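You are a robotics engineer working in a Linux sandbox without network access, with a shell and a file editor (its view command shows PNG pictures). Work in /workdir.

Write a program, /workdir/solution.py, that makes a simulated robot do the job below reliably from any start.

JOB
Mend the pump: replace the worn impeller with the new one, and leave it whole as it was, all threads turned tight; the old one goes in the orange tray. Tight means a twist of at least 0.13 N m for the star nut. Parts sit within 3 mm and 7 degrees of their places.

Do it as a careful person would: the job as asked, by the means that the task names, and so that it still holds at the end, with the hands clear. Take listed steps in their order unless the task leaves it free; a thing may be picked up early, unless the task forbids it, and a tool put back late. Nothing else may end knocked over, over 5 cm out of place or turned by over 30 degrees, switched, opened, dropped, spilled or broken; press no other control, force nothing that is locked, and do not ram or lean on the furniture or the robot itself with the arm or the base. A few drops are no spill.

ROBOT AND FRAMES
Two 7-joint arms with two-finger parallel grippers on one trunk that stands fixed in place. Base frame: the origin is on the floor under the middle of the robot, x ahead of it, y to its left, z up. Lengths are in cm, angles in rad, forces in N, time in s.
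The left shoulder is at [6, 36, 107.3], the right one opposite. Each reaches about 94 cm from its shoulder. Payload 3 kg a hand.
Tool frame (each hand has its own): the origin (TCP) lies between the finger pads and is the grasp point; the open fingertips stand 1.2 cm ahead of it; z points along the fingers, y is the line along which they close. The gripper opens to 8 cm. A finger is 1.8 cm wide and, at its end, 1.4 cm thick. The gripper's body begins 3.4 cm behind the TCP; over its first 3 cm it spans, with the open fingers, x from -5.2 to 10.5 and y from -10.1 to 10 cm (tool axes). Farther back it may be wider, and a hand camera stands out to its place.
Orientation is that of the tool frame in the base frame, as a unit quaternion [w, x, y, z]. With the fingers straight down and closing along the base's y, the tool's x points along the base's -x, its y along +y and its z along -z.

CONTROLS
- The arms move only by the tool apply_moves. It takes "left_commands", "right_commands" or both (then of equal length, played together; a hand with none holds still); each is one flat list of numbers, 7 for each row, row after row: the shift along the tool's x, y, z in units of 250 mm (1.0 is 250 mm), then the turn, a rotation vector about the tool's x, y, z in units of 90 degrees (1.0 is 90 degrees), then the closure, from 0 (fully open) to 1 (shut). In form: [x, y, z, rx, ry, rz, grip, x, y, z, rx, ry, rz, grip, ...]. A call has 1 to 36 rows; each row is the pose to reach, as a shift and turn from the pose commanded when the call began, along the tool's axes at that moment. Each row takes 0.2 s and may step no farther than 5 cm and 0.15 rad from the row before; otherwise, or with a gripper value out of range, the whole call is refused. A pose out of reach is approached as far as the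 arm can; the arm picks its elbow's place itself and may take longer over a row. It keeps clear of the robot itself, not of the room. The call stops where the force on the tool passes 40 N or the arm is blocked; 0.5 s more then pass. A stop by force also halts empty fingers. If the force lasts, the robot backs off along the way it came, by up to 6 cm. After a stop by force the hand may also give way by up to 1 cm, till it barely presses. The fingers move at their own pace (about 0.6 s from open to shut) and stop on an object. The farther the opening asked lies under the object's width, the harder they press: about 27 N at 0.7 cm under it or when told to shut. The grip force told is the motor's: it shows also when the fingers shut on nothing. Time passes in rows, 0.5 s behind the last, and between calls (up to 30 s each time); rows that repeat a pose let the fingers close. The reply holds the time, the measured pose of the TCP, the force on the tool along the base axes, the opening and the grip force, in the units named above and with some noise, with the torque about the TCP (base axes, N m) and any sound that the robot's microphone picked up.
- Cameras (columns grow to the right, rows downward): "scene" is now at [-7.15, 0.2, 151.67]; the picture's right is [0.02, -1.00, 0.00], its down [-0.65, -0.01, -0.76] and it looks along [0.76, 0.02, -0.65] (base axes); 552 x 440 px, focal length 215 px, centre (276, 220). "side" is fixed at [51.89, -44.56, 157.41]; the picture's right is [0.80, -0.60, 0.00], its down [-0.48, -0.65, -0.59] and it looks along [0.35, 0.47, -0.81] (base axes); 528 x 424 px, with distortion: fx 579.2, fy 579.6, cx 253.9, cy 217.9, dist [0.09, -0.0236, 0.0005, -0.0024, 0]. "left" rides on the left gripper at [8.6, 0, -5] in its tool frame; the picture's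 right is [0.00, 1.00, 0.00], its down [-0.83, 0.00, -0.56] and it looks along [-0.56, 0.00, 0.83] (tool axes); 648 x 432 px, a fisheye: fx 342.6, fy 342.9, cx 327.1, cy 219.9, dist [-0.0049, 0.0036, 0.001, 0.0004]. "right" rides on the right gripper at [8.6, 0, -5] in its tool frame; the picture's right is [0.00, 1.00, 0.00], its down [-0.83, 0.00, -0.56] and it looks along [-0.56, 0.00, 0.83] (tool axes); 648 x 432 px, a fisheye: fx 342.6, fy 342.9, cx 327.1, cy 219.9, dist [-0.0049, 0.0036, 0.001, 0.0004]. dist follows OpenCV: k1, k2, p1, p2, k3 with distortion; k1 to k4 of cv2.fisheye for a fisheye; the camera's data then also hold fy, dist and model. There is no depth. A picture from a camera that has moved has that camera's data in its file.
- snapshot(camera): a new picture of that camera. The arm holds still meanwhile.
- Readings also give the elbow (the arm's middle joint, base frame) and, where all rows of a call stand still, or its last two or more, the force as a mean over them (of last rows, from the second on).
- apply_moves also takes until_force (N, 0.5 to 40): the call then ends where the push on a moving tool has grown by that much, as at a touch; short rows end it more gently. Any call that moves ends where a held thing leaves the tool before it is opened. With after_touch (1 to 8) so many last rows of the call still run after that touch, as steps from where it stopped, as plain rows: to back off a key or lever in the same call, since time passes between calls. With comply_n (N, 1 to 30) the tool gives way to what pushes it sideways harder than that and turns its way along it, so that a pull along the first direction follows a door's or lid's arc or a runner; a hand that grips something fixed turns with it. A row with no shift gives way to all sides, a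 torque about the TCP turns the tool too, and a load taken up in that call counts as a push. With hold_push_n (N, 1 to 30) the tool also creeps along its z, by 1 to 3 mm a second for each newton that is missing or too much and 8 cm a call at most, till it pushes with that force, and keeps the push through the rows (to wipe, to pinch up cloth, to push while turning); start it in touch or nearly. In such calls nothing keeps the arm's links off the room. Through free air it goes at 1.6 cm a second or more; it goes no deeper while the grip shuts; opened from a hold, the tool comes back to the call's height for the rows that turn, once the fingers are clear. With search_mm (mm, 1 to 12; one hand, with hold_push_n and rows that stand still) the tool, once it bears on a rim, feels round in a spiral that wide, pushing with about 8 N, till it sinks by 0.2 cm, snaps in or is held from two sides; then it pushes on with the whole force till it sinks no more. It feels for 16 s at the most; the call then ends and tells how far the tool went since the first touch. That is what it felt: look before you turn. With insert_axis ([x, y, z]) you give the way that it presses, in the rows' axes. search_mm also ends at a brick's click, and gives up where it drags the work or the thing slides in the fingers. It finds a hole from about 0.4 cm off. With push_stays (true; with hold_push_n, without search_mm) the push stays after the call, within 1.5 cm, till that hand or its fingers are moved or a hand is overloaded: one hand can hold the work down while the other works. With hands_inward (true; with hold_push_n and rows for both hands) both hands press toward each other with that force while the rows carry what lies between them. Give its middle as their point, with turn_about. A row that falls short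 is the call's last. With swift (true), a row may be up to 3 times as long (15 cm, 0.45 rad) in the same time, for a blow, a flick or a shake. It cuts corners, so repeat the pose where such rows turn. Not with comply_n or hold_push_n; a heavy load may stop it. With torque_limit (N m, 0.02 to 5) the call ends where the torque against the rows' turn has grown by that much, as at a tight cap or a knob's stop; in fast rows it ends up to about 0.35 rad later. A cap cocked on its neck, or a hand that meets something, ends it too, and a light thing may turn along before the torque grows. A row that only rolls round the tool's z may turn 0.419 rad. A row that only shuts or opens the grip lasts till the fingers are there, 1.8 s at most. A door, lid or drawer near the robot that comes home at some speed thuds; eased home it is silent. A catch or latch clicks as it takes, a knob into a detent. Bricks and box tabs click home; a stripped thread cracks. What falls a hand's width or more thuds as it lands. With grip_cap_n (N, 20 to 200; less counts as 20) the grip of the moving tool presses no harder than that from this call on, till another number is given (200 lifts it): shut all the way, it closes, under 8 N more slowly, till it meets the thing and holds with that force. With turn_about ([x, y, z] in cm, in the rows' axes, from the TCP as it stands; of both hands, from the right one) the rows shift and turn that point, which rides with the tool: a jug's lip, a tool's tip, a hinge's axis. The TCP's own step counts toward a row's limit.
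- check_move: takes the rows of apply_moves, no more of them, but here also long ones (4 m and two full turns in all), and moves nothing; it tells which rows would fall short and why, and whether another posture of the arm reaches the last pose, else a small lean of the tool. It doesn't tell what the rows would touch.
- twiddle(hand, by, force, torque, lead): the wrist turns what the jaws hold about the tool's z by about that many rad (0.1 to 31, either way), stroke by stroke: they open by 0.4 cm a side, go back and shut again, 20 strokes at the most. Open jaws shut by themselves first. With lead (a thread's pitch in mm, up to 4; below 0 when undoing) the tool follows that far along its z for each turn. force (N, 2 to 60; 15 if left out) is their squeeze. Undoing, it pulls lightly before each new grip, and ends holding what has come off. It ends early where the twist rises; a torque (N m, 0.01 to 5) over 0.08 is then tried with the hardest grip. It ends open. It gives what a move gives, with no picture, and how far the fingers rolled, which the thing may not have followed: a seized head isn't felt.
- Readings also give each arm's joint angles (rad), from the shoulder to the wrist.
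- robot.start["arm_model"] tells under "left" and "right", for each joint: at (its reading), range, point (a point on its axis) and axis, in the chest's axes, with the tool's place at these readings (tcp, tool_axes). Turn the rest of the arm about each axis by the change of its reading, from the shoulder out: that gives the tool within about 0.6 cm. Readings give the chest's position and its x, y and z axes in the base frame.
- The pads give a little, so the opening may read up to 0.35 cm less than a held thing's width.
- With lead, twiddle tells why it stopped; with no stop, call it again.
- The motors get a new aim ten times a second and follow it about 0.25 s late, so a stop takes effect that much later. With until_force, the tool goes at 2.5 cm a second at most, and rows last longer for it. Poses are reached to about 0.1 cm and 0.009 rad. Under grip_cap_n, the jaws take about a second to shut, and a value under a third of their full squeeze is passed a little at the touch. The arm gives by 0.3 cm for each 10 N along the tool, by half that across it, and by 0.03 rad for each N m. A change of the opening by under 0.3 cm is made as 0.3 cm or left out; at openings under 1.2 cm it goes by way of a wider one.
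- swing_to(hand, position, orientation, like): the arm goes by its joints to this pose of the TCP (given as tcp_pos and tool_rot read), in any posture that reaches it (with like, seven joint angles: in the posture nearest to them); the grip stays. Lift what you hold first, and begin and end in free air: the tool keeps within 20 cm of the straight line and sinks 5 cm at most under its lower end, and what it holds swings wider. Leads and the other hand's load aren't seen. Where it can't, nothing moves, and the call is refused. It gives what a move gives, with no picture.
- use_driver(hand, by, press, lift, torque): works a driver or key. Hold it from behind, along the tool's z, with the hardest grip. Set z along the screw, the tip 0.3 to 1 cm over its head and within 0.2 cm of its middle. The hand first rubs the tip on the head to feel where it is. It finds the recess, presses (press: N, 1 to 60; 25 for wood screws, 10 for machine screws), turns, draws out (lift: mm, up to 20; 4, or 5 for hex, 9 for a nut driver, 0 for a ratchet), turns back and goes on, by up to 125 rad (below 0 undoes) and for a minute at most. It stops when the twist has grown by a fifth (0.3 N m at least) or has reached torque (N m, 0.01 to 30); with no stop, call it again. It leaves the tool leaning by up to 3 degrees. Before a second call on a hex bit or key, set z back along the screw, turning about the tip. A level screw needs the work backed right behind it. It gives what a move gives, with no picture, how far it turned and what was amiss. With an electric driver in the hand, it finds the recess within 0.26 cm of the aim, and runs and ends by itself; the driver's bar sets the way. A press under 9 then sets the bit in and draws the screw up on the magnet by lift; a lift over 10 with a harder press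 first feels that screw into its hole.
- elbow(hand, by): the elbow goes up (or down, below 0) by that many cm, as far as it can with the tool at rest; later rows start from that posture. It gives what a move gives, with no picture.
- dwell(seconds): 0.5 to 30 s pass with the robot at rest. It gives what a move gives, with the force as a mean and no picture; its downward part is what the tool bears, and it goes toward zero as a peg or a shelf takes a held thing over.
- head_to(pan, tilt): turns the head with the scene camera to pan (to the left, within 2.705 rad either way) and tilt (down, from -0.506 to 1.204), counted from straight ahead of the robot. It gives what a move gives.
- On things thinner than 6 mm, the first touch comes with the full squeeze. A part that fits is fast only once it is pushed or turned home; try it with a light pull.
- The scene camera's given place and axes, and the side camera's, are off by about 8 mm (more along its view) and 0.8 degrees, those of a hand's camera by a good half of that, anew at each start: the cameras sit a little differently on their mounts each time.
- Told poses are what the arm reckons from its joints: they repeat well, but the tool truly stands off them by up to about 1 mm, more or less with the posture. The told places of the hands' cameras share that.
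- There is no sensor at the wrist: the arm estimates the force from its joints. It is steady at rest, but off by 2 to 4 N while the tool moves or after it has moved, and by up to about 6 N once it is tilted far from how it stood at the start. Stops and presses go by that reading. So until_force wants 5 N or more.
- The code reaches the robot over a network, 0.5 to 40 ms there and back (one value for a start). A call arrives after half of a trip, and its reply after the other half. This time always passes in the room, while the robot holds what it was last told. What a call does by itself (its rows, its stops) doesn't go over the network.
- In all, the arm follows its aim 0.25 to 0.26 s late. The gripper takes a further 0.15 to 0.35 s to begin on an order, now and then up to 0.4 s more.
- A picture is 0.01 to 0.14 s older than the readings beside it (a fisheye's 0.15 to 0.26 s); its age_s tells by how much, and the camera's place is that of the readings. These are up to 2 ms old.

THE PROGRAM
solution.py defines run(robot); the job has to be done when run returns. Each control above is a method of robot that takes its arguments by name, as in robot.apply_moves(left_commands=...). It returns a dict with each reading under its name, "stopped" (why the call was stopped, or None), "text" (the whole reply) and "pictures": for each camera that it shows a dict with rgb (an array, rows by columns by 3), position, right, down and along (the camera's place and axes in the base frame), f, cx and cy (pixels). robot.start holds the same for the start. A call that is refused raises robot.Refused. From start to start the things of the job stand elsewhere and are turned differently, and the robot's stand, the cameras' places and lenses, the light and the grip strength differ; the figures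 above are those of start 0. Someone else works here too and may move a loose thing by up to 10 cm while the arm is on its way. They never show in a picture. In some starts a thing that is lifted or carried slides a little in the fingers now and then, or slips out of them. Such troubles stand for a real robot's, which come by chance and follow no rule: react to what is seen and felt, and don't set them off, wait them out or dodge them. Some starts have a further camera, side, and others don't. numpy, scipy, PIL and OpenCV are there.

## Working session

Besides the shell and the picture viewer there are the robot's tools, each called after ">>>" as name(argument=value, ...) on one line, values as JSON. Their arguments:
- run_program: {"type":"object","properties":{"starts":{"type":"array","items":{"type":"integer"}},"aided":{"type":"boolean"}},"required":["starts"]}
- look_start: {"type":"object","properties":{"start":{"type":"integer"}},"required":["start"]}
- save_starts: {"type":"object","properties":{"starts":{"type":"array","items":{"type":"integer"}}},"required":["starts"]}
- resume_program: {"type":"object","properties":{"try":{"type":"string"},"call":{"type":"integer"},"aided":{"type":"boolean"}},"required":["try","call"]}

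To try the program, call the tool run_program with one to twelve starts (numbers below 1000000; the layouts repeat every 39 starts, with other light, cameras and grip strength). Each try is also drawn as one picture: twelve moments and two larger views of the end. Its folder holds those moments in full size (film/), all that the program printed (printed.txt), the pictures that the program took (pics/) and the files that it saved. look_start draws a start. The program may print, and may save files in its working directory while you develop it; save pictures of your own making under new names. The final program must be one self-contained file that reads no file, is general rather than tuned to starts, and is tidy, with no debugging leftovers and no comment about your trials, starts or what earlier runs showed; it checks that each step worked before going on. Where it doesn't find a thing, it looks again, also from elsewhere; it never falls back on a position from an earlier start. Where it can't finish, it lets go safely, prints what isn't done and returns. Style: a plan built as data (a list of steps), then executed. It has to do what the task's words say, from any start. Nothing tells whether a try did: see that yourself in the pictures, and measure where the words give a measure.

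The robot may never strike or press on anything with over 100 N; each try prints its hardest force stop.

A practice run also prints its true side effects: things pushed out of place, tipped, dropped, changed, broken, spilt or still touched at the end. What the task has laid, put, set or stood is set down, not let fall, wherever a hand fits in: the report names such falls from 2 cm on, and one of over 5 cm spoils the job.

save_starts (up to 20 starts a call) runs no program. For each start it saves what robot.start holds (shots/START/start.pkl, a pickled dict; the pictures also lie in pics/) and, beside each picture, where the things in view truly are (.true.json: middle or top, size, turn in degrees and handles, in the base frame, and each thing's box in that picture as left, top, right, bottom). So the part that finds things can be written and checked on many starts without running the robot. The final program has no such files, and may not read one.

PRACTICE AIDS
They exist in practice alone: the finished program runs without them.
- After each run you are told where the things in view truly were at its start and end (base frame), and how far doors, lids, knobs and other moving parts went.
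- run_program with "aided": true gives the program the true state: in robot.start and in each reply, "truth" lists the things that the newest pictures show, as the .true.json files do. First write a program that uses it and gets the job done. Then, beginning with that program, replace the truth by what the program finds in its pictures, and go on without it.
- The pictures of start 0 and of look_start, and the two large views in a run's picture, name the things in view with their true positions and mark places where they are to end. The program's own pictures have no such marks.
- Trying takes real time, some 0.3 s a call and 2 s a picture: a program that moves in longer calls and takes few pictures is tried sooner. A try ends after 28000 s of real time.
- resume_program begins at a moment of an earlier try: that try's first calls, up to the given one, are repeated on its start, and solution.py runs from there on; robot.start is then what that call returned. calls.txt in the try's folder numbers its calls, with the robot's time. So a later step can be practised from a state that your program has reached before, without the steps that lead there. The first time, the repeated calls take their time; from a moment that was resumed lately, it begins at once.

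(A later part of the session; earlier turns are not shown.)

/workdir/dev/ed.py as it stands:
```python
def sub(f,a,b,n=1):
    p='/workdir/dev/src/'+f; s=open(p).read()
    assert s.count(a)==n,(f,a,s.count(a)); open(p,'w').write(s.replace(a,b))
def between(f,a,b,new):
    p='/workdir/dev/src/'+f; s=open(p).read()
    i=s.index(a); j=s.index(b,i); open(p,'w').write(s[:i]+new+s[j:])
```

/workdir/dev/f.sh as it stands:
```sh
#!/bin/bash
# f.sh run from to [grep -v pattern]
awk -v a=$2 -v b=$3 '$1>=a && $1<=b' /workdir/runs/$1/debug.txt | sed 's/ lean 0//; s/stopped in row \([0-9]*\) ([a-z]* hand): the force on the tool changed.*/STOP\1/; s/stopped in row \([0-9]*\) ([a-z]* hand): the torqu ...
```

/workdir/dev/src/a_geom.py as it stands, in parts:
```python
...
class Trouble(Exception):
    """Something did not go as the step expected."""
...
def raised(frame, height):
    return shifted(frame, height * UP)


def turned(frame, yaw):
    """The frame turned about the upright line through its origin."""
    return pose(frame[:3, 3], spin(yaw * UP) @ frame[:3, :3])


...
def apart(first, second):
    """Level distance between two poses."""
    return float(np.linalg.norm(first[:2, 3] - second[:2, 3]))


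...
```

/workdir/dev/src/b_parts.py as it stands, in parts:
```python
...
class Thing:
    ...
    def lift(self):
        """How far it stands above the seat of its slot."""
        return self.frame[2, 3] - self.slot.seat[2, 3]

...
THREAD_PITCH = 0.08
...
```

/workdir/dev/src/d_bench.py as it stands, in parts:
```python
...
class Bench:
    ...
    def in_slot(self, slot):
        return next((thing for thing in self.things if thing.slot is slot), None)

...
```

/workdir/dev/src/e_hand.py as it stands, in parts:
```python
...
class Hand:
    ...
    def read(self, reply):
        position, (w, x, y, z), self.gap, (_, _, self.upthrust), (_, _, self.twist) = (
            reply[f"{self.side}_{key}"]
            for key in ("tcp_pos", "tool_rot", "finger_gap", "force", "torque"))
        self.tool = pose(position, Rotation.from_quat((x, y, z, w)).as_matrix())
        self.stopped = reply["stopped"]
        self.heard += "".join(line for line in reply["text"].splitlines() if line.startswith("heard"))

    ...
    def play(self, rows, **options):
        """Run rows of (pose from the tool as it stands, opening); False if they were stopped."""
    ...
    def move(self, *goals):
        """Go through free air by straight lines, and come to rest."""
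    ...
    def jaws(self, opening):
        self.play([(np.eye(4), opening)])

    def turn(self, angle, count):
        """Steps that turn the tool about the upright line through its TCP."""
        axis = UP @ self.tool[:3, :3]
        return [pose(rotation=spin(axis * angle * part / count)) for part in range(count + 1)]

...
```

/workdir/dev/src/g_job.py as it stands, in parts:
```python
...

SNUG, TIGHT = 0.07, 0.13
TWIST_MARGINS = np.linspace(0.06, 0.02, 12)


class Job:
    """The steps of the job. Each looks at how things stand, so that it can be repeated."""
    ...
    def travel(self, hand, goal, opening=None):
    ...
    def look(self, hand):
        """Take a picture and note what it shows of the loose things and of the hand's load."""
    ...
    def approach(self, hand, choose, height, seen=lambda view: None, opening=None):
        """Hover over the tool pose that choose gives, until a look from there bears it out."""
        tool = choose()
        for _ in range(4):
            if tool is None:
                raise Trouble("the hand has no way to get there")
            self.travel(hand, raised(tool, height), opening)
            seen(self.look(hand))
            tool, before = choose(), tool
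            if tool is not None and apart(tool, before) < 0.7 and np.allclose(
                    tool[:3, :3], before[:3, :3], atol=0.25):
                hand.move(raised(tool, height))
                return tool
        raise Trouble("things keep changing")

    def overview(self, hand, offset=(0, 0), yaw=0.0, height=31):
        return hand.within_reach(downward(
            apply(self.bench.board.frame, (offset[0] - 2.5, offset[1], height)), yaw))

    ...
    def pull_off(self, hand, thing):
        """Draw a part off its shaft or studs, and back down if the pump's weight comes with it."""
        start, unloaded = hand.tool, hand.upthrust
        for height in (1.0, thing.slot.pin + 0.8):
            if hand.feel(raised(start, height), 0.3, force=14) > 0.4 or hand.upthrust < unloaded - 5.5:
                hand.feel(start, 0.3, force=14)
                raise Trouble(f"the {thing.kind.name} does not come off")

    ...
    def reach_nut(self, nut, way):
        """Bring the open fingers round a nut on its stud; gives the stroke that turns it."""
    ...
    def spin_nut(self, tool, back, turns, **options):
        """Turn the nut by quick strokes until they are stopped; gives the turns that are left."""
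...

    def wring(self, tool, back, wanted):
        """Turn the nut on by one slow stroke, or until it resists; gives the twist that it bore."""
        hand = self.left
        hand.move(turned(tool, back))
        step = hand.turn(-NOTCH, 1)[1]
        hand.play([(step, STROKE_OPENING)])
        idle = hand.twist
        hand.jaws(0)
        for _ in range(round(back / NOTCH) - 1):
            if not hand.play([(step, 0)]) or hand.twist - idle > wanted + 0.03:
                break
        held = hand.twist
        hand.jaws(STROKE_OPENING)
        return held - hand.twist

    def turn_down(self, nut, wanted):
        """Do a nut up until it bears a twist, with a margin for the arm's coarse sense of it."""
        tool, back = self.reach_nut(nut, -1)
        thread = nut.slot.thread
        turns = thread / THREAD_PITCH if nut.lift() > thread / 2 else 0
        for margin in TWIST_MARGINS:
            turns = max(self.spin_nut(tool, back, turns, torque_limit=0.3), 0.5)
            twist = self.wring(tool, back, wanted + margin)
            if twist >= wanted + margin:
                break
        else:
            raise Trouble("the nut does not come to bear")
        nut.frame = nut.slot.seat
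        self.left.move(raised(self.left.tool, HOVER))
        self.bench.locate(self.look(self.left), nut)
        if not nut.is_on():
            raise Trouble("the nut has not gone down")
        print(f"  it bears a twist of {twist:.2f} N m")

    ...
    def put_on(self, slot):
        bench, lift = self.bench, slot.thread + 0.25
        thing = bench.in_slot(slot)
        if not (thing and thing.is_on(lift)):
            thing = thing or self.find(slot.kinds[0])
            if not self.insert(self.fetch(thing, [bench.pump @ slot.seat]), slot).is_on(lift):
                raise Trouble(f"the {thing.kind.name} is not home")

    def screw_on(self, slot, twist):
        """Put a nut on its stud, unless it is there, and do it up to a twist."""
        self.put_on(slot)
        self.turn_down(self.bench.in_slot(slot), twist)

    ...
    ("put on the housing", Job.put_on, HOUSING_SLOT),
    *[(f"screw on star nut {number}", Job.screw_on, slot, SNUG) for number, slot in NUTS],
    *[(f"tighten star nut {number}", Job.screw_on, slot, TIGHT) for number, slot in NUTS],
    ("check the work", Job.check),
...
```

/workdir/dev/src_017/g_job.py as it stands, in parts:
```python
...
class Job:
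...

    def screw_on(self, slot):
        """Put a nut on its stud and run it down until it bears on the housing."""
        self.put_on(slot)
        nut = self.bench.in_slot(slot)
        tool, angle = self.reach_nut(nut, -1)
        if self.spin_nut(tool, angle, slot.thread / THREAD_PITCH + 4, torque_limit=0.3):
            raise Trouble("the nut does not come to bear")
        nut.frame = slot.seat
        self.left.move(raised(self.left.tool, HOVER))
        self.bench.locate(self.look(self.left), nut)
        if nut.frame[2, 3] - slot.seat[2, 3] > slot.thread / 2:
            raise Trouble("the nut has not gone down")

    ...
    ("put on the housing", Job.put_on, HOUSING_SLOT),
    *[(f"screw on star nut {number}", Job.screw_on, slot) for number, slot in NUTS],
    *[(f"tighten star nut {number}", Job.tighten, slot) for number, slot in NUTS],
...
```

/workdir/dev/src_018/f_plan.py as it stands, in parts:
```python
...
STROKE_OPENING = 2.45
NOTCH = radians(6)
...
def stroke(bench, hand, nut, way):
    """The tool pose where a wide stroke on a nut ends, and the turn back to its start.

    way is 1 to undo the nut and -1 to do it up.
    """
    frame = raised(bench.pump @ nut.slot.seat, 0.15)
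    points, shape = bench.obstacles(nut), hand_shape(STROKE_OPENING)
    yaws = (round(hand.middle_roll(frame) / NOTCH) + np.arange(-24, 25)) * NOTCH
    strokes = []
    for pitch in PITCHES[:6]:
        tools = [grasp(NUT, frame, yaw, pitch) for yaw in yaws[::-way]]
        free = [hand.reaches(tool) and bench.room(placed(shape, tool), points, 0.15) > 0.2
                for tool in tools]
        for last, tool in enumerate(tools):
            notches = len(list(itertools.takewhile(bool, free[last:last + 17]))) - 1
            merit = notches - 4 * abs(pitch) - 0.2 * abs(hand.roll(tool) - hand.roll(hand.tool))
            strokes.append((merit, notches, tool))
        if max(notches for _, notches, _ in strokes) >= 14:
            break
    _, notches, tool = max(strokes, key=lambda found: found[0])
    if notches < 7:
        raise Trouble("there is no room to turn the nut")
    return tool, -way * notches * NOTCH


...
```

```bash
cd /workdir; cp -r dev/src dev/src_020; python3 - <<'E'
exec(open('/workdir/dev/ed.py').read())
g='g_job.py'
sub(g,'''SNUG, TIGHT = 0.07, 0.13
TWIST_MARGINS = np.linspace(0.06, 0.02, 12)
''','''TIGHT, TWIST_MARGIN = 0.13, 0.05
RIDDEN = 0.11
''')
between(g,'''        tool = choose()
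        for _ in range(4):''','''    def overview(''','''        tool = choose()
        for looks_left in (3, 2, 1, 0):
            if tool is None:
                raise Trouble("the hand has no way to get there")
            self.travel(hand, raised(tool, height), opening)
            if looks_left:
                seen(self.look(hand))
                tool, before = choose(), tool
                if tool is not None and apart(tool, before) < 0.7 and np.allclose(
                        tool[:3, :3], before[:3, :3], atol=0.25):
                    hand.move(raised(tool, height))
                    break
        return tool

''')
sub(g,'hand.upthrust < unloaded - 5.5','hand.upthrust < unloaded - 7.5')
between(g,'''    def wring(''','''        nut.frame = nut.slot.seat
''','''    def wring(self, tool, back):
        """Turn the nut on by one slow stroke with the hardest grip; gives the twist that it bore.

        The arm's sense of twist is coarse, so it counts only if the nut stood still as well:
        the fingers then ride over its lobes, and their gap swings.
        """
        hand = self.left
        hand.move(turned(tool, back))
        step = hand.turn(-NOTCH, 1)[1]
        hand.play([(step, STROKE_OPENING)])
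        idle = hand.twist
        hand.jaws(0)
        peak, swing = hand.twist, 0.0
        for _ in range(round(back / NOTCH) - 1):
            gap = hand.gap
            went_on = hand.play([(step, 0)])
            peak, swing = max(peak, hand.twist), swing + abs(hand.gap - gap)
            if not went_on or (swing > RIDDEN and peak - idle > TIGHT + 2 * TWIST_MARGIN):
                break
        hand.jaws(STROKE_OPENING)
        return peak - (idle + hand.twist) / 2 if swing > RIDDEN else 0.0

    def turn_down(self, nut):
        """Do a nut up until it is tight."""
        tool, back = self.reach_nut(nut, -1)
        thread = nut.slot.thread
        turns = thread / THREAD_PITCH if nut.lift() > thread / 2 else 0
        for _ in range(12):
            turns = max(self.spin_nut(tool, back, turns, torque_limit=0.3), 0.5)
            twist = self.wring(tool, back)
            if twist >= TIGHT + TWIST_MARGIN:
                break
        else:
            raise Trouble("the nut does not come to bear")
''')
sub(g,'''    def screw_on(self, slot, twist):
        """Put a nut on its stud, unless it is there, and do it up to a twist."""
        self.put_on(slot)
        self.turn_down(self.bench.in_slot(slot), twist)''','''    def screw_on(self, slot):
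        """Put a nut on its stud, unless it is there, and do it up."""
        self.put_on(slot)
        self.turn_down(self.bench.in_slot(slot))''')
sub(g,'Job.screw_on, slot, SNUG)','Job.screw_on, slot)')
sub(g,'(f"tighten star nut {number}", Job.screw_on, slot, TIGHT)','(f"go over star nut {number} again", Job.screw_on, slot)')
sub('f_plan.py','if notches < 7:','if notches < 10:')
E
dev/build.sh; nproc; for k in 0 1 2 3; do (timeout 550 python3 dev/t10.py $(seq $k 4 38) > /tmp/t10_$k.txt 2>&1 &) ; done; sleep 200; cat /tmp/t10_*.txt | grep -v '^\[' | sort -n | cut -c1-90
```

```text
1539 solution.py
2
0 [-72/0 -96] -100/0>-40 [-12/0 -96] -30/0>-30 [36/27 -84] -20/11>-30 -0/0>-0 -20/0>-20 T 
1 [-72/0 -96] -100/0>-50 [-12/0 -96] -30/0>-70 [36/0 -96] -10/0>-10 -0/0>-0 -10/0>-10 T -0
2 [-72/0 -96] -100/0>-60 [-12/0 -96] -30/0>-20 [36/0 -96] -20/0>20 -0/0>-0 -20/0>-20 T -0/
3 [-72/0 -96] -100/0>-60 [-12/0 -96] -30/0>-20 [36/27 -84] -10/22>-10 -0/11>-0 -20/11>-10 
4 [-72/0 -96] -100/0>-50 [-12/0 -96] -30/0>-70 [36/0 -96] -20/0>-20 -0/0>-0 -20/0>-20 T -0
5 [-72/0 -96] -100/0>-60 [-12/0 -96] -30/0>-20 [42/11 -96] -10/11>-10 -0/0>-0 -10/0>-10 T 
6 [-72/0 -96] -100/0>-60 [-12/0 -96] -30/0>-20 [36/0 -96] -20/0>20 -0/0>-0 -20/0>-20 T -0/
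7 [-72/0 -96] -100/0>-60 [-12/0 -96] -30/0>-20 [36/0 -96] -20/0>20 -0/0>-0 -20/0>-20 T -0/
8 [-72/0 -96] -100/0>-60 [-12/0 -96] -30/0>-20 [36/0 -96] -20/0>20 -0/0>-0 -20/0>-20 T -0/
9 [-72/0 -96] -100/0>-50 [-12/0 -96] -30/0>-70 [36/0 -96] -10/0>-10 -0/0>-0 -10/0>-10 T -0
10 [-72/0 -96] -100/0>-50 [-12/0 -96] -30/0>-70 [36/0 -96] -20/0>-20 -0/0>-0 -20/0>-20 T -
11 [-72/0 -96] -100/0>-80 [-12/0 -96] -30/0>-20 [42/11 -96] -20/11>-20 -0/0>-0 -20/0>-20 T
12 [-72/0 -96] -100/0>-60 [-12/0 -96] -30/0>-20 [36/27 -84] -10/22>-10 -0/11>-0 -20/11>-20
13 [-72/0 -96] -100/0>-60 [-12/0 -96] -30/0>-20 [36/0 -96] -20/0>20 -0/0>-0 -20/0>-20 T -0
14 [-72/0 -96] -100/0>-60 [-12/0 -96] -30/0>-20 [42/11 -96] -20/11>-70 -0/0>-0 -20/0>-20 T
15 [-72/0 -96] -100/0>-60 [-12/0 -96] -30/0>-20 [36/0 -96] -10/0>20 -0/0>-0 -10/0>-10 T -0
16 [-72/0 -96] -100/0>-60 [-12/0 -96] -30/0>-20 [36/0 -96] -20/0>20 -0/0>-0 -20/0>-20 T -0
17 [-72/0 -96] -100/0>-50 [-12/0 -96] -30/0>-10 [36/27 -84] -10/22>-10 -0/11>-0 -20/11>-20
18 [-72/0 -96] -100/0>-50 [-12/0 -96] -30/0>-70 [36/27 -84] -20/11>-20 -0/0>-0 -20/0>-20 T
19 [-72/0 -96] -100/0>-60 [-12/0 -96] -30/0>-20 [36/0 -96] -20/0>20 -0/0>-0 -20/0>-20 T -0
20 [-72/0 -96] -100/0>-60 [-12/0 -96] -30/0>-20 [36/0 -96] -20/0>20 -0/0>-0 -20/0>-20 T -0
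21 [-72/0 -96] -100/0>-60 [-12/0 -96] -30/0>-20 [36/27 -84] -20/11>-40 -0/0>-0 -20/0>-50 T
22 [-72/0 -96] -100/0>-50 [-12/0 -96] -30/0>-70 [42/11 -96] -20/11>-20 -0/0>-0 -20/0>-20 T
23 [-72/0 -96] -100/0>-50 [-12/0 -96] -30/0>-10 [48/22 -96] -10/11>-10 -0/0>-0 -10/0>-20 T
24 [-72/0 -96] -100/0>-60 [-12/0 -96] -30/0>-20 [36/0 -96] -20/0>20 -0/0>-0 -20/0>-20 T -0
25 [-72/0 -96] -100/0>-60 [-12/0 -96] -30/0>-20 [36/27 -84] -10/22>-30 -0/11>-0 -20/11>0 T
26 [-72/0 -96] -100/0>-60 [-12/0 -96] -30/0>-20 [36/27 -84] -20/11>-40 -0/0>-0 -20/0>-50 T
27 [-72/0 -96] -100/0>-60 [-12/0 -96] -30/0>-20 [48/22 -96] -10/11>-10 -0/0>-0 -10/0>-10 T
28 [-72/0 -96] -100/0>-70 [-12/0 -96] -30/0>-30 [36/27 -84] -20/11>-20 -0/0>-0 -20/0>-20 T
29 [-72/0 -96] -100/0>-60 [-12/0 -96] -30/0>-20 [36/0 -96] -20/0>20 -0/0>-0 -20/0>-20 T -0
30 [-72/0 -96] -100/0>-20 [-12/0 -96] -30/0>-30 [36/27 -84] -20/11>-20 -0/0>-0 -20/0>10 T 
31 [-72/0 -96] -100/0>-50 [-12/0 -96] -30/0>-10 [36/0 -96] -10/0>30 -0/0>-0 -10/0>-10 T -0
32 [-72/0 -96] -100/0>-50 [-12/0 -96] -30/0>-70 [36/0 -96] -20/0>-20 -0/0>-0 -20/0>-20 T -
33 [-72/0 -96] -100/0>-60 [-12/0 -96] -30/0>-20 [48/22 -96] -10/11>-30 -0/0>-0 -10/0>10 T 
34 [-72/0 -96] -100/0>-60 [-12/0 -96] -30/0>-20 [36/0 -96] -20/0>20 -0/0>-0 -20/0>-20 T -0
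35 [-72/0 -96] -100/0>-60 [-12/0 -96] -30/0>-20 [36/27 -84] -20/11>-40 -0/0>-0 -20/0>-50 T
36 [-72/0 -96] -100/0>-60 [-12/0 -96] -30/0>20 [42/11 -96] -20/11>-30 -0/0>-0 -20/0>-20 T 
37 [-72/0 -96] -100/0>-60 [-12/0 -96] -30/0>-20 [42/11 -96] -20/11>-60 -0/0>-0 -20/0>-20 T
38 [-72/0 -96] -100/0>-60 [-12/0 -96] -30/0>-20 [36/0 -96] -10/0>20 -0/0>-0 -10/0>-10 T -0
```

>>> run_program(starts=[194,200,201,202,203,204,205,206,207,208,209,210])

```text
start 194: the program ran to its end; ended at 1177 s after 546 calls; force stops 0; side effects: none; picture: runs/024_start194/film.png
truly, at the start (base frame, cm): new impeller middle [74.6, 11.4, 76.1], turned 148.0 degrees; pump housing middle [76.5, 21.0, 82.0], turned -90.0 degrees; impeller keeper middle [77.0, 21.0, 82.4], turned -90.0 degrees; star nut middle [81.2, 21.0, 83.1], turned -90.0 degrees; star nut middle [74.6, 24.4, 83.1], turned -90.0 degrees; star nut middle [74.6, 17.6, 83.1], turned -90.0 degrees; pump scrap top [81.5, 1.5, 75.5], turned -90.0 degrees; orange tray middle [81.5, 1.5, 76.3], turned -90.0 degrees; drain pump motor middle [77.1, 21.0, 79.2], turned -90.0 degrees; pump job board middle [74.5, 21.0, 75.5], turned -90.0 degrees
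truly, at the end (base frame, cm): new impeller middle [77.1, 21.0, 80.7], turned -162.0 degrees; pump housing middle [76.7, 21.0, 82.0], turned -90.0 degrees; impeller keeper middle [77.1, 21.0, 82.4], turned -86.0 degrees; star nut middle [74.7, 24.5, 83.1], turned 2.0 degrees; star nut middle [81.3, 21.0, 83.1], turned -41.0 degrees; star nut middle [74.7, 17.6, 83.1], turned 65.0 degrees; worn impeller middle [80.4, 1.5, 76.5], turned -109.0 degrees; pump scrap top [81.6, 1.5, 75.5], turned -90.0 degrees
end t=1177 real=2474 cpu=93 rss=204

start 200: the program ran to its end; ended at 1191 s after 539 calls; force stops 0; side effects: none; picture: runs/024_start200/film.png
truly, at the start (base frame, cm): new impeller middle [68.6, 12.3, 76.1], turned -88.0 degrees; pump housing middle [81.5, 21.0, 82.0], turned -90.0 degrees; star nut middle [86.2, 21.0, 83.1], turned -90.0 degrees; star nut middle [79.6, 24.4, 83.1], turned -90.0 degrees; star nut middle [79.6, 17.6, 83.1], turned -90.0 degrees; pump scrap top [87.3, 6.3, 75.5], turned -127.0 degrees
truly, at the end (base frame, cm): new impeller middle [82.0, 20.9, 80.7], turned -65.0 degrees; pump housing middle [81.5, 20.9, 82.0], turned -91.0 degrees; impeller keeper middle [82.0, 20.9, 82.4], turned -85.0 degrees; star nut middle [86.2, 20.9, 83.1], turned -68.0 degrees; star nut middle [79.6, 24.4, 83.1], turned -70.0 degrees; star nut middle [79.5, 17.5, 83.1], turned 61.0 degrees; worn impeller middle [86.3, 6.8, 76.5], turned -110.0 degrees; pump scrap top [87.3, 6.3, 75.5], turned -128.0 degrees
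end t=1191 real=2517 cpu=89 rss=203

start 201: the program ran to its end; ended at 1249 s after 592 calls; force stops 0; side effects: none; picture: runs/024_start201/film.png
truly, at the start (base frame, cm): new impeller middle [68.1, -1.9, 76.1], turned 69.0 degrees; pump housing middle [76.5, 11.0, 82.0], turned -90.0 degrees; star nut middle [81.2, 11.0, 83.1], turned -90.0 degrees; star nut middle [74.6, 14.4, 83.1], turned -90.0 degrees; star nut middle [74.6, 7.5, 83.1], turned -90.0 degrees; pump scrap top [82.0, -2.1, 75.5], turned -103.0 degrees; drain pump motor middle [77.1, 11.0, 79.2], turned -90.0 degrees
truly, at the end (base frame, cm): new impeller middle [76.9, 11.0, 80.7], turned 84.0 degrees; pump housing middle [76.4, 11.0, 82.0], turned -90.0 degrees; impeller keeper middle [76.9, 11.0, 82.4], turned -93.0 degrees; star nut middle [74.5, 14.5, 83.1], turned 26.0 degrees; star nut middle [81.1, 11.0, 83.1], turned -73.0 degrees; star nut middle [74.5, 7.6, 83.1], turned 57.0 degrees; worn impeller middle [81.9, -2.1, 76.5], turned -113.0 degrees; pump scrap top [81.9, -2.1, 75.5], turned -103.0 degrees
end t=1249 real=2677 cpu=93 rss=207

start 202: the program ran to its end; ended at 1191 s after 546 calls; force stops 0; side effects: none; picture: runs/024_start202/film.png
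truly, at the start (base frame, cm): new impeller middle [71.2, 2.3, 76.1], turned 99.0 degrees; pump housing middle [76.5, 11.0, 82.0], turned -90.0 degrees; star nut middle [81.2, 11.0, 83.1], turned -90.0 degrees; star nut middle [74.6, 14.4, 83.1], turned -90.0 degrees; star nut middle [74.6, 7.5, 83.1], turned -90.0 degrees; pump scrap top [81.5, -8.5, 75.5], turned -90.0 degrees; orange tray middle [81.5, -8.5, 76.3], turned -90.0 degrees; drain pump motor middle [77.1, 11.0, 79.2], turned -90.0 degrees
truly, at the end (base frame, cm): new impeller middle [77.1, 10.9, 80.7], turned 172.0 degrees; pump housing middle [76.6, 10.9, 82.0], turned -91.0 degrees; impeller keeper middle [77.1, 10.9, 82.4], turned -95.0 degrees; star nut middle [81.3, 10.9, 83.1], turned -56.0 degrees; star nut middle [74.7, 14.4, 83.1], turned -67.0 degrees; star nut middle [74.6, 7.5, 83.1], turned -56.0 degrees; worn impeller middle [80.1, -6.2, 76.5], turned -130.0 degrees; pump scrap top [81.5, -8.6, 75.5], turned -90.0 degrees
end t=1191 real=2558 cpu=89 rss=203

start 203: the program ran to its end; ended at 1132 s after 482 calls; force stops 0; side effects: none; picture: runs/024_start203/film.png
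truly, at the start (base frame, cm): new impeller middle [69.6, -9.4, 76.1], turned 117.0 degrees; pump housing middle [76.5, 11.0, 82.0], turned -90.0 degrees; impeller keeper middle [77.0, 11.0, 82.4], turned -90.0 degrees; star nut middle [81.2, 11.0, 83.1], turned -90.0 degrees; star nut middle [74.6, 14.4, 83.1], turned -90.0 degrees; star nut middle [74.6, 7.5, 83.1], turned -90.0 degrees; pump scrap top [81.5, -8.5, 75.5], turned -90.0 degrees; orange tray middle [81.5, -8.5, 76.3], turned -90.0 degrees; drain pump motor middle [77.1, 11.0, 79.2], turned -90.0 degrees; pump job board middle [74.5, 11.0, 75.5], turned -90.0 degrees
truly, at the end (base frame, cm): new impeller middle [76.9, 10.9, 80.7], turned 158.0 degrees; pump housing middle [76.5, 10.9, 82.0], turned -91.0 degrees; impeller keeper middle [77.0, 10.9, 82.4], turned -94.0 degrees; star nut middle [81.2, 10.9, 83.1], turned -43.0 degrees; star nut middle [74.6, 14.4, 83.1], turned -33.0 degrees; star nut middle [74.5, 7.5, 83.1], turned -76.0 degrees; worn impeller middle [80.0, -6.2, 76.5], turned -142.0 degrees; pump scrap top [81.4, -8.6, 75.5], turned -90.0 degrees
end t=1132 real=2409 cpu=97 rss=196

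start 204: the program ran to its end; ended at 1165 s after 514 calls; force stops 0; side effects: none; picture: runs/024_start204/film.png
truly, at the start (base frame, cm): new impeller middle [70.0, -4.3, 76.1], turned 160.0 degrees; pump housing middle [76.5, 16.0, 82.0], turned -90.0 degrees; star nut middle [81.2, 16.0, 83.1], turned -90.0 degrees; star nut middle [74.6, 19.4, 83.1], turned -90.0 degrees; star nut middle [74.6, 12.5, 83.1], turned -90.0 degrees; pump scrap top [83.1, 3.6, 75.5], turned -19.0 degrees
truly, at the end (base frame, cm): new impeller middle [77.0, 15.9, 80.7], turned -169.0 degrees; pump housing middle [76.5, 15.9, 82.0], turned -91.0 degrees; impeller keeper middle [77.0, 15.9, 82.4], turned -86.0 degrees; star nut middle [74.6, 19.4, 83.1], turned 26.0 degrees; star nut middle [81.2, 15.9, 83.1], turned -35.0 degrees; star nut middle [74.6, 12.5, 83.1], turned 58.0 degrees; worn impeller middle [81.1, 4.2, 76.5], turned -119.0 degrees; pump scrap top [83.1, 3.5, 75.5], turned -19.0 degrees
end t=1165 real=2389 cpu=88 rss=193

start 205: the program ran to its end; ended at 1154 s after 492 calls; force stops 0; side effects: none; picture: runs/024_start205/film.png
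truly, at the start (base frame, cm): new impeller middle [63.1, 4.9, 76.1], turned 41.0 degrees; pump housing middle [76.5, 11.0, 82.0], turned -90.0 degrees; star nut middle [81.2, 11.0, 83.1], turned -90.0 degrees; star nut middle [74.6, 14.4, 83.1], turned -90.0 degrees; star nut middle [74.6, 7.5, 83.1], turned -90.0 degrees; pump scrap top [83.1, -3.4, 75.5], turned 141.0 degrees; drain pump motor middle [77.1, 11.0, 79.2], turned -90.0 degrees; pump job board middle [74.5, 11.0, 75.5], turned -90.0 degrees
truly, at the end (base frame, cm): new impeller middle [77.0, 11.0, 80.7], turned 72.0 degrees; pump housing middle [76.6, 11.0, 82.0], turned -91.0 degrees; impeller keeper middle [77.0, 11.0, 82.4], turned -92.0 degrees; star nut middle [81.2, 10.9, 83.1], turned -28.0 degrees; star nut middle [74.6, 14.4, 83.1], turned 163.0 degrees; star nut middle [74.5, 7.6, 83.1], turned 56.0 degrees; worn impeller middle [81.2, -2.0, 76.5], turned -111.0 degrees; pump scrap top [83.1, -3.4, 75.5], turned 141.0 degrees
768 screw on star nut 2   trouble: neither hand can take the star nut there
end t=1154 real=2412 cpu=95 rss=206

start 206: the program ran to its end; ended at 1233 s after 532 calls; force stops 0; side effects: none; picture: runs/024_start206/film.png
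truly, at the start (base frame, cm): new impeller middle [73.4, 17.1, 76.1], turned 110.0 degrees; pump housing middle [76.5, 6.0, 82.0], turned -90.0 degrees; star nut middle [81.2, 6.0, 83.1], turned -90.0 degrees; star nut middle [74.6, 9.4, 83.1], turned -90.0 degrees; star nut middle [74.6, 2.5, 83.1], turned -90.0 degrees; pump scrap top [81.5, -13.5, 75.5], turned -90.0 degrees; orange tray middle [81.5, -13.5, 76.3], turned -90.0 degrees; drain pump motor middle [77.1, 6.0, 79.2], turned -90.0 degrees; pump job board middle [74.5, 6.0, 75.5], turned -90.0 degrees
truly, at the end (base frame, cm): new impeller middle [77.0, 5.9, 80.7], turned 130.0 degrees; pump housing middle [76.6, 5.9, 82.0], turned -91.0 degrees; impeller keeper middle [77.0, 5.9, 82.4], turned -104.0 degrees; star nut middle [81.2, 5.9, 83.1], turned -58.0 degrees; star nut middle [74.6, 9.4, 83.1], turned -167.0 degrees; star nut middle [74.6, 2.5, 83.1], turned -50.0 degrees; worn impeller middle [80.0, -11.1, 76.5], turned 159.0 degrees; pump scrap top [81.5, -13.6, 75.5], turned -90.0 degrees
575 press on the keeper   trouble: the keeper is not as it should be
660 screw on star nut 1   trouble: the star nut has slipped out of the fingers
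end t=1233 real=2627 cpu=98 rss=193

start 207: the program ran to its end; ended at 1189 s after 497 calls; force stops 0; side effects: none; picture: runs/024_start207/film.png
truly, at the start (base frame, cm): new impeller middle [71.5, -1.2, 76.1], turned 100.0 degrees; pump housing middle [81.5, 11.0, 82.0], turned -90.0 degrees; star nut middle [86.2, 11.0, 83.1], turned -90.0 degrees; star nut middle [79.6, 14.4, 83.1], turned -90.0 degrees; star nut middle [79.6, 7.5, 83.1], turned -90.0 degrees; pump scrap top [87.1, -4.4, 75.5], turned 10.0 degrees
truly, at the end (base frame, cm): new impeller middle [82.0, 11.0, 80.7], turned 132.0 degrees; pump housing middle [81.6, 11.0, 82.0], turned -91.0 degrees; impeller keeper middle [82.0, 11.0, 82.4], turned -95.0 degrees; star nut middle [79.5, 7.6, 83.1], turned 170.0 degrees; star nut middle [86.2, 11.0, 83.1], turned -29.0 degrees; star nut middle [79.6, 14.5, 83.1], turned -4.0 degrees; worn impeller middle [84.4, -3.3, 76.5], turned -177.0 degrees; pump scrap top [87.1, -4.4, 75.5], turned 10.0 degrees
443 take off star nut 3   trouble: the star nut has slipped out of the fingers
467 take off the housing   trouble: the housing has slipped out of the fingers
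end t=1189 real=2579 cpu=93 rss=194

start 208: the program ran to its end; ended at 1143 s after 511 calls; force stops 0; side effects: none; picture: runs/024_start208/film.png
truly, at the start (base frame, cm): new impeller middle [63.1, -4.2, 76.1], turned -36.0 degrees; pump housing middle [76.5, 11.0, 82.0], turned -90.0 degrees; impeller keeper middle [77.0, 11.0, 82.4], turned -90.0 degrees; star nut middle [81.2, 11.0, 83.1], turned -90.0 degrees; star nut middle [74.6, 14.4, 83.1], turned -90.0 degrees; star nut middle [74.6, 7.5, 83.1], turned -90.0 degrees; pump scrap top [80.8, -1.5, 75.5], turned -65.0 degrees; drain pump motor middle [77.1, 11.0, 79.2], turned -90.0 degrees; pump job board middle [74.5, 11.0, 75.5], turned -90.0 degrees
truly, at the end (base frame, cm): new impeller middle [77.1, 11.0, 80.7], turned -3.0 degrees; pump housing middle [76.6, 11.0, 82.0], turned -91.0 degrees; impeller keeper middle [77.0, 11.0, 82.4], turned -101.0 degrees; star nut middle [74.6, 14.4, 83.1], turned -162.0 degrees; star nut middle [81.2, 10.9, 83.1], turned -110.0 degrees; star nut middle [74.6, 7.6, 83.1], turned 40.0 degrees; worn impeller middle [79.8, 0.4, 76.5], turned -120.0 degrees; pump scrap top [80.8, -1.5, 75.5], turned -65.0 degrees
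748 screw on star nut 2   trouble: neither hand can take the star nut there
end t=1143 real=2350 cpu=96 rss=204

start 209: the program ran to its end; ended at 1173 s after 516 calls; force stops 0; side effects: none; picture: runs/024_start209/film.png
truly, at the start (base frame, cm): new impeller middle [63.4, 1.3, 76.1], turned 70.0 degrees; pump housing middle [76.5, 6.0, 82.0], turned -90.0 degrees; star nut middle [81.2, 6.0, 83.1], turned -90.0 degrees; star nut middle [74.6, 9.4, 83.1], turned -90.0 degrees; star nut middle [74.6, 2.6, 83.1], turned -90.0 degrees; pump scrap top [81.5, -13.5, 75.5], turned -90.0 degrees; orange tray middle [81.5, -13.5, 76.3], turned -90.0 degrees; drain pump motor middle [77.1, 6.0, 79.2], turned -90.0 degrees; pump job board middle [74.5, 6.0, 75.5], turned -90.0 degrees
truly, at the end (base frame, cm): new impeller middle [77.1, 5.9, 80.7], turned 101.0 degrees; pump housing middle [76.5, 5.9, 82.0], turned -91.0 degrees; impeller keeper middle [77.0, 5.9, 82.4], turned -94.0 degrees; star nut middle [74.7, 9.4, 83.1], turned -60.0 degrees; star nut middle [81.2, 5.9, 83.1], turned -52.0 degrees; star nut middle [74.6, 2.5, 83.1], turned -72.0 degrees; worn impeller middle [80.0, -11.0, 76.5], turned 161.0 degrees; pump scrap top [81.5, -13.5, 75.5], turned -90.0 degrees
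end t=1173 real=2479 cpu=95 rss=206

start 210: the program ran to its end; ended at 1223 s after 595 calls; force stops 0; side effects: none; picture: runs/024_start210/film.png
truly, at the start (base frame, cm): new impeller middle [66.6, 5.1, 76.1], turned -13.0 degrees; pump housing middle [76.5, 16.0, 82.0], turned -90.0 degrees; star nut middle [81.2, 16.0, 83.1], turned -90.0 degrees; star nut middle [74.6, 19.4, 83.1], turned -90.0 degrees; star nut middle [74.6, 12.6, 83.1], turned -90.0 degrees; pump scrap top [80.6, 1.1, 75.5], turned 97.0 degrees; orange tray middle [80.6, 1.1, 76.3], turned 97.0 degrees; drain pump motor middle [77.1, 16.0, 79.2], turned -90.0 degrees; pump job board middle [74.5, 16.0, 75.5], turned -90.0 degrees
truly, at the end (base frame, cm): new impeller middle [77.1, 15.9, 80.7], turned 4.0 degrees; pump housing middle [76.6, 16.0, 82.0], turned -91.0 degrees; impeller keeper middle [77.1, 16.0, 82.4], turned -86.0 degrees; star nut middle [74.7, 19.4, 83.1], turned 16.0 degrees; star nut middle [81.3, 15.9, 83.1], turned -46.0 degrees; star nut middle [74.6, 12.5, 83.1], turned 63.0 degrees; worn impeller middle [80.7, 1.1, 76.5], turned -111.0 degrees; pump scrap top [80.7, 1.1, 75.5], turned 97.0 degrees
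end t=1223 real=2676 cpu=89 rss=203
```

```bash
cd /workdir; for r in runs/024_*; do echo $(basename $r) $(grep "bears a twist" $r/debug.txt | awk '{print $8}') '|' $(grep -c TORQUE <(dev/f.sh $(basename $r) 0 2000)); done; dev/f.sh 024_start205 735 800 ' pic |fit ' | head -40
```

```text
024_start194 0.29 0.28 0.29 0.33 0.20 0.18 | 2
024_start200 0.22 0.40 0.31 0.33 0.29 0.32 | 2
024_start201 0.30 0.21 0.28 0.25 0.22 0.20 | 3
024_start202 0.31 0.27 0.24 0.23 0.36 0.26 | 3
024_start203 0.40 0.31 0.32 0.32 0.58 0.52 | 0
024_start204 0.41 0.28 0.29 0.30 0.18 0.24 | 1
024_start205 0.26 0.28 0.29 0.26 0.34 0.28 | 0
024_start206 0.36 0.24 0.28 0.51 0.36 0.23 | 0
024_start207 0.25 0.41 0.28 0.29 0.25 0.35 | 0
024_start208 0.54 0.37 0.45 0.32 0.53 0.52 | 1
024_start209 0.40 0.30 0.26 0.24 0.27 0.34 | 1
024_start210 0.38 0.28 0.29 0.29 0.36 0.21 | 5
  735.9   301 l n3 [74.58, 7.53, 84.06] yaw -168 gap 2.4 F [-2.1, -0.5, 1.7]  
  744.9   302 l n30 [74.51, 7.53, 84.07] yaw -168 gap 2.49 F [-0.8, -0.5, 1.7] SW 
  746.0   303 l n3 [74.62, 7.54, 84.08] yaw -168 gap 2.49 F [-1.3, 0.7, 1.4]  
  755.3   304 l n30 [74.61, 7.48, 84.06] yaw -168 gap 2.46 F [-0.8, -0.1, 0.7] SW 
  758.8   305 l n15 [74.55, 7.5, 84.11] yaw -72 gap 2.46 F [-1.9, 1.7, 0.6]  
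  759.6   306 l n1 [74.53, 7.45, 84.1] yaw -78 lean 1 gap 2.46 F [-1.6, 1.3, 2.1]  
  760.7   307 l n1 [74.54, 7.57, 84.11] yaw -78 lean 1 gap 1.98 F [0.3, 0.1, 1.8]  
  761.4   308 l n1 [74.54, 7.59, 84.11] yaw -84 gap 1.96 F [-0.8, -0.9, 0.0]  
  762.1   309 l n1 [74.57, 7.47, 84.11] yaw -89 gap 1.96 F [-0.7, -0.3, 1.5]  
  762.9   310 l n1 [74.56, 7.46, 84.11] yaw -96 gap 1.98 F [-3.1, 0.7, 2.0]  
  763.6   311 l n1 [74.55, 7.47, 84.11] yaw -102 gap 2.02 F [-1.8, -0.5, 0.9]  
  764.4   312 l n1 [74.54, 7.47, 84.11] yaw -108 gap 2.02 F [-0.5, -0.9, 1.1]  
  765.1   313 l n1 [74.54, 7.44, 84.12] yaw -114 gap 1.98 F [-2.8, 0.3, 1.4]  
  766.5   314 l n1 [74.61, 7.56, 84.12] yaw -114 gap 2.49 F [-0.1, -1.2, 1.3]  
  767.8   315 l n4 [74.61, 7.57, 88.06] yaw -114 gap 2.49 F [-1.7, -1.0, 1.9]  
  767.8     things oran(83,-4) worn(81,-2) star(82,12) star(70,21)
  767.8 ##   it bears a twist of 0.26 N m
  767.8 ## screw on star nut 2
  767.8 ##   trouble: neither hand can take the star nut there
  774.1   317 l n19 [71.4, 10.38, 106.0] yaw -0 gap 8.01 F [-0.2, 1.5, 0.5]  
  774.9   318 l n1 [71.4, 10.38, 105.99] yaw -0 gap 8.01 F [-0.2, 1.5, 0.5]  
  774.9     things oran(83,-4) worn(81,-2) star(70,21) star(82,23)
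  778.3   320 l n11 [69.62, 21.13, 80.7] yaw -20 gap 2.93 F [-2.1, 0.2, 1.3]  
  779.0   321 l n1 [69.62, 21.12, 80.71] yaw -20 gap 2.93 F [-2.0, 0.2, 1.4]  
  780.7   323 l n3 [69.8, 20.99, 80.62] yaw -20 lean 1 gap 2.93 F [-0.4, -1.4, 1.7]  
  783.0   324 l n9 [69.66, 21.0, 76.6] yaw -20 gap 2.93 F [-1.8, 0.4, 2.8] UF8 
  784.1   325 l n3 [69.67, 21.03, 76.63] yaw -20 gap 2.93 F [-1.8, 0.0, 2.9]  
  785.1   326 l n1 [69.67, 21.02, 76.62] yaw -20 gap 2.02 F [-1.1, 0.2, 2.2]  
  786.4   327 l n4 [69.7, 21.01, 78.14] yaw -20 gap 2.02 F [0.4, -0.8, 0.7]  
  791.0   328 l n19 [74.5, 14.47, 85.8] yaw -30 gap 2.02 F [-1.0, 0.5, 1.4]  
  791.0     things oran(83,-4) worn(81,-2) star(82,23)
  793.7   330 l n3 [74.62, 14.46, 85.7] yaw -30 gap 2.02 F [-0.9, -0.5, 0.2]  
  795.7   331 l n9 [74.6, 14.55, 84.65] yaw -30 gap 2.02 F [-1.0, -2.4, 2.0] UF6 STOP7
  797.1   332 l n4 [74.6, 14.53, 84.63] yaw -30 gap 2.02 F [-0.8, -1.9, 0.9] UF8 STOP4
```

View /workdir/runs/024_start207/film.png

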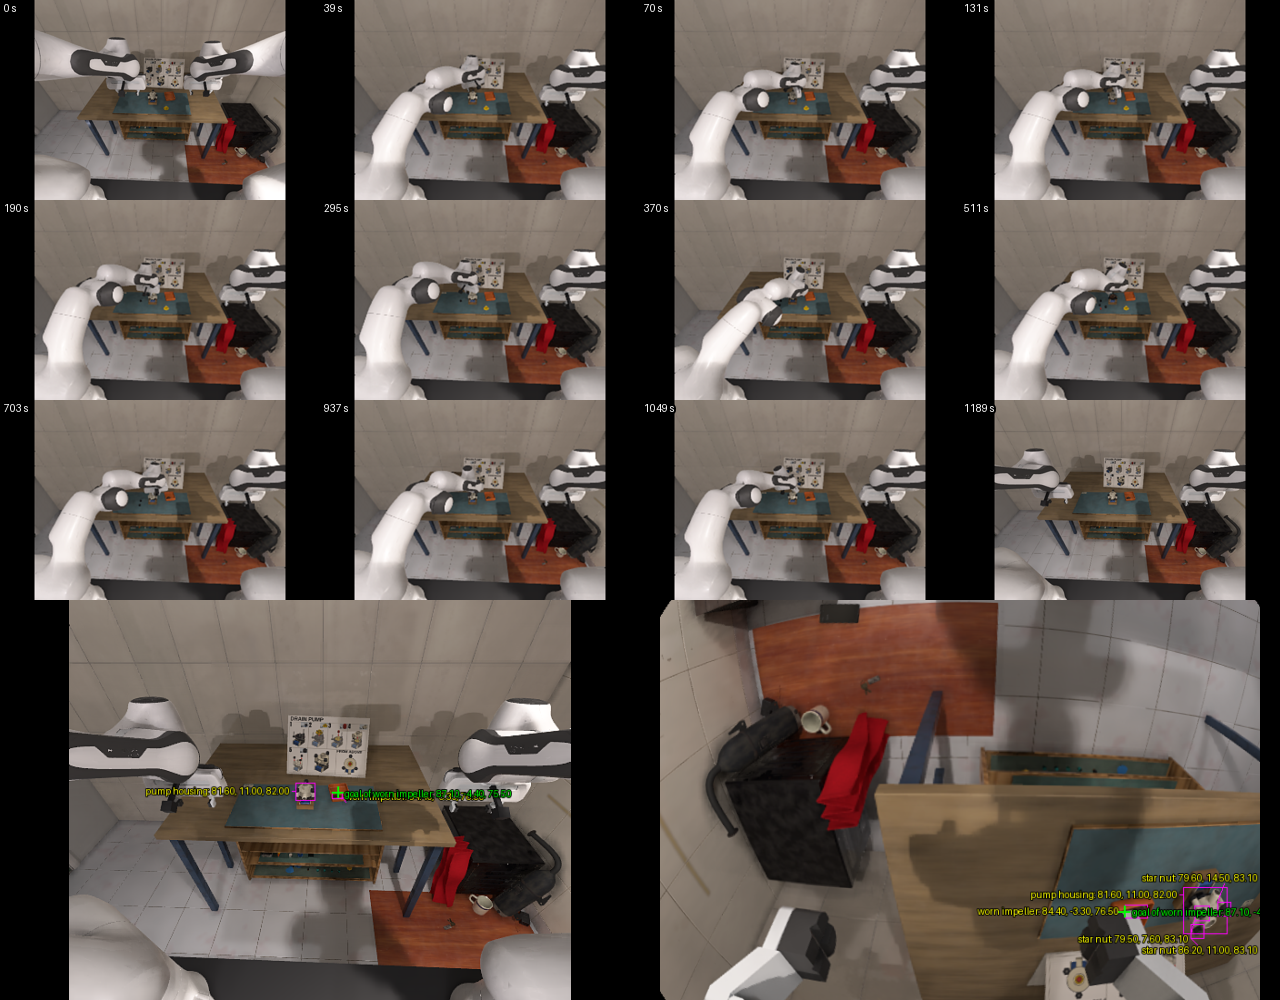

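```bash
cd /workdir; cat dev/rp.py; dev/f.sh 024_start205 766 769 'xxx' ; dev/f.sh 024_start208 746 749 'xxx'; dev/f.sh 024_start206 545 600 'xxx'
```

```text
import glob,pickle,sys,time,os
for _f in sorted(glob.glob('/workdir/dev/src/*.py')): exec(compile(open(_f).read(),_f,'exec'))
cv2.setNumThreads(1)
KN={k.name:k for k in KINDS}
def load(run): return pickle.load(open(f'/workdir/runs/{run}/log.pkl','rb'))
def bench_of(st):
    b=Bench(); b.level=st['level']; b.pump=st['pump']
    if st['board'] is not None: b.board=Prism(-1,0,half=st['board'][1],frame=st['board'][0])
    b.things=[Thing(KN[n],f.copy(),None if s is None else SLOTS[s]) for n,f,s in st['things']]
    return b
def side_of(e):
    p=np.array(e['pic']['position']); return int(np.argmin([np.linalg.norm(h['tool'][:3,3]-p) for h in e['state']['hands']]))
def view_of(e,mount=None):
    pic=dict(e['pic']); pic['rgb']=cv2.imdecode(pic['rgb'],1); h=e['state']['hands'][side_of(e)]
    v=View(pic,h['mount'] if mount is None else mount).behind(placed(hand_shape(round(h['gap'],1))[:4],h['tool']),5)
    return v,h
def draw(v,shapes,img=None,z=1,col=(0,255,0)):
    img=cv2.resize(v.rgb.astype(np.uint8),None,fx=z,fy=z,interpolation=cv2.INTER_CUBIC) if img is None else img
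    for shape,frame in shapes:
        s=Sighting(v,shape); px=s.outline(invert(v.camera)@frame)
        for p in px: cv2.circle(img,tuple(np.round((p+.5)*z-.5).astype(int)),0 if z<2 else 1,col,-1)
    return img
def save(name,img): cv2.imwrite('/workdir/dev/'+name,img[...,::-1])
def tile(ims,n):
    h=max(i.shape[0] for i in ims); w=max(i.shape[1] for i in ims)
    ims=[np.pad(i,((0,h-i.shape[0]),(0,w-i.shape[1]),(0,0))) for i in ims]
    while len(ims)%n: ims.append(ims[0]*0)
    return np.vstack([np.hstack(ims[i:i+n]) for i in range(0,len(ims),n)])
  766.5   314 l n1 [74.61, 7.56, 84.12] yaw -114 gap 2.49 F [-0.1, -1.2, 1.3]  
  767.8   315 l n4 [74.61, 7.57, 88.06] yaw -114 gap 2.49 F [-1.7, -1.0, 1.9]  
  767.8 pic 316
  767.8     things oran(83,-4) worn(81,-2) star(82,12) star(70,21)
  767.8     fit refit_pump [-0.004, -0.023, 0.0, -0.012] [0.78]
  767.8     fit in_its_slot [-0.006, -0.002, 0.031, 0.0] [0.71]
  767.8     fit in_its_slot [-0.004, 0.003, -0.209, 0.0] [0.71]
  767.8     fit in_its_slot [0.005, -0.006, -0.08, 0.0] [0.3]
  767.8     fit in_its_slot [0.003, -0.005, -0.001, 0.0] [0.28]
  767.8 ##   it bears a twist of 0.26 N m
  767.8 ## screw on star nut 2
  767.8 ##   trouble: neither hand can take the star nut there
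  746.4   312 l n1 [74.53, 7.44, 84.0] yaw -113 gap 2.48 F [-0.5, -2.1, -2.7]  
  747.7   313 l n4 [74.62, 7.49, 87.99] yaw -114 gap 2.48 F [-1.2, -2.1, -2.9]  
  747.7 pic 314
  747.7     things oran(81,-2) worn(80,0) star(82,12) star(70,22)
  747.7     fit refit_pump [-0.012, 0.002, -0.0, -0.016] [0.77]
  747.7     fit in_its_slot [-0.019, 0.011, -0.026, 0.0] [0.56]
  747.7     fit in_its_slot [0.004, 0.005, -0.254, 0.0] [0.5]
  747.7     fit in_its_slot [0.012, -0.002, -0.098, -0.0] [0.21]
  747.7     fit in_its_slot [0.01, -0.003, 0.016, 0.0] [0.18]
  747.7 ##   it bears a twist of 0.54 N m
  747.7 ## screw on star nut 2
  747.7 ##   trouble: neither hand can take the star nut there
  547.1   216 l n18 [73.3, 16.96, 81.72] yaw -20 gap 2.5 F [-1.2, -0.9, 1.1]  
  547.1 pic 217
  547.1     things oran(81,-14) hous(69,25) new (73,17) worn(80,-11) keep(64,11) star(67,16) star(78,22) star(81,17)
  547.1     fit locate [-0.071, 0.044, -0.0, 0.0] [0.85]
  549.2   218 l n3 [73.3, 16.97, 81.73] yaw -20 gap 2.5 F [-1.3, -0.8, 1.2]  
  551.5   219 l n9 [73.34, 17.0, 77.63] yaw -20 gap 2.5 F [-1.5, -2.0, 0.8] UF8 
  552.6   220 l n3 [73.34, 17.01, 77.62] yaw -20 gap 2.5 F [-1.7, -2.5, 0.6]  
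  553.8   221 l n1 [73.34, 17.01, 77.64] yaw -20 gap 1.6 F [-2.0, -2.2, 0.4]  
  555.1   222 l n4 [73.32, 16.99, 79.14] yaw -20 gap 1.6 F [0.7, 0.9, -0.9]  
  559.9   223 l n20 [76.9, 5.81, 87.12] yaw -0 gap 1.6 F [-2.6, 0.4, -2.5]  
  561.2   224 l n4 [76.97, 5.93, 85.74] yaw 0 gap 1.6 F [-1.2, -2.3, -0.5]  
  561.2 pic 225
  561.2     fit measure_load [-0.022, -0.064, -0.025, 0.001, 0.001, -0.0] [0.93]
  561.2     things oran(81,-14) hous(69,25) worn(80,-11) keep(64,11) star(67,16) star(78,22) star(81,17)
  561.2     fit refit_pump [0.012, 0.03, -0.0, -0.001] [0.78]
  562.9   226 l n3 [76.97, 5.93, 85.75] yaw 0 gap 1.6 F [-1.2, -2.3, -0.4]  
  567.7   227 l n20 [76.96, 5.96, 82.18] yaw -0 gap 1.6 F [-1.9, -3.9, 2.7] UF6 STOP20
  568.8   228 l n1 [76.96, 5.96, 82.18] yaw -0 gap 2.5 F [-1.8, -3.9, 2.1]  
  570.1   229 l n4 [76.87, 5.97, 86.18] yaw -0 gap 2.5 F [-0.9, -2.0, -0.5]  
  570.1 pic 230
  570.1     fit refit_pump [-0.007, -0.022, -0.0, -0.002] [0.78]
  570.1     fit in_its_slot [-0.006, 0.005, -0.01, -0.0] [0.87]
  570.1 ## press on the keeper
  573.9   231 l n7 [64.3, 11.02, 80.67] yaw -20 gap 2.21 F [-0.5, -0.2, -2.0]  
  574.6   232 l n1 [64.31, 11.02, 80.68] yaw -20 gap 2.21 F [-0.5, -0.3, -1.9]  
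  574.6 pic 233
  574.6     things oran(81,-14) hous(69,25) worn(80,-11) keep(64,2) star(67,16) star(78,22) star(81,17)
  574.6     fit locate [0.564, -0.521, 0.0, -0.0] [0.16]
  574.6 ##   trouble: the keeper is not as it should be
  576.1   234 l n3 [64.34, 11.0, 82.1] yaw -20 gap 2.21 F [-0.5, -1.3, 0.4]  
  578.9   235 l n11 [71.89, 6.04, 106.02] yaw -0 gap 8.0 F [-0.1, 1.1, -2.3]  
  579.6   236 l n1 [71.89, 6.04, 106.02] yaw -0 gap 8.0 F [-0.2, 1.3, -2.1]  
  579.6 pic 237
  583.5   238 l n11 [63.45, 2.01, 80.62] yaw -30 gap 2.21 F [-0.3, -1.9, 0.5]  
  584.2   239 l n1 [63.45, 2.01, 80.64] yaw -30 gap 2.21 F [-0.2, -1.9, 0.5]  
  584.2 pic 240
  584.2     fit locate [-0.02, 0.024, -0.0, -0.0] [0.86]
  586.1   241 l n3 [63.49, 1.98, 80.62] yaw -30 gap 2.21 F [0.0, -1.5, -0.7]  
  588.2   242 l n8 [63.48, 1.91, 76.68] yaw -30 gap 2.21 F [-1.1, -0.2, 1.9] UF8 
  589.3   243 l n3 [63.52, 1.98, 76.69] yaw -30 gap 2.21 F [-1.1, -1.8, 0.3]  
  590.4   244 l n1 [63.52, 1.98, 76.69] yaw -30 gap 1.28 F [-1.3, -1.9, 0.4]  
  591.8   245 l n4 [63.56, 1.99, 78.15] yaw -30 gap 1.28 F [-2.2, -3.6, -0.7]  
  596.6   246 l n20 [75.85, 5.6, 85.14] yaw -30 gap 1.28 F [-2.8, -2.8, -1.0]  
  598.0   247 l n4 [77.04, 5.88, 84.87] yaw -30 gap 1.28 F [-0.5, -2.5, -0.8]  
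  598.0 pic 248
  598.0     fit measure_load [-0.018, -0.019, -0.069, 0.0, -0.001, -0.0] [1.0]
  598.0     things oran(81,-14) hous(69,25) star(78,22) star(81,17) star(67,16)
  598.0     fit refit_pump [-0.001, 0.008, -0.0, 0.001] [0.8]
```

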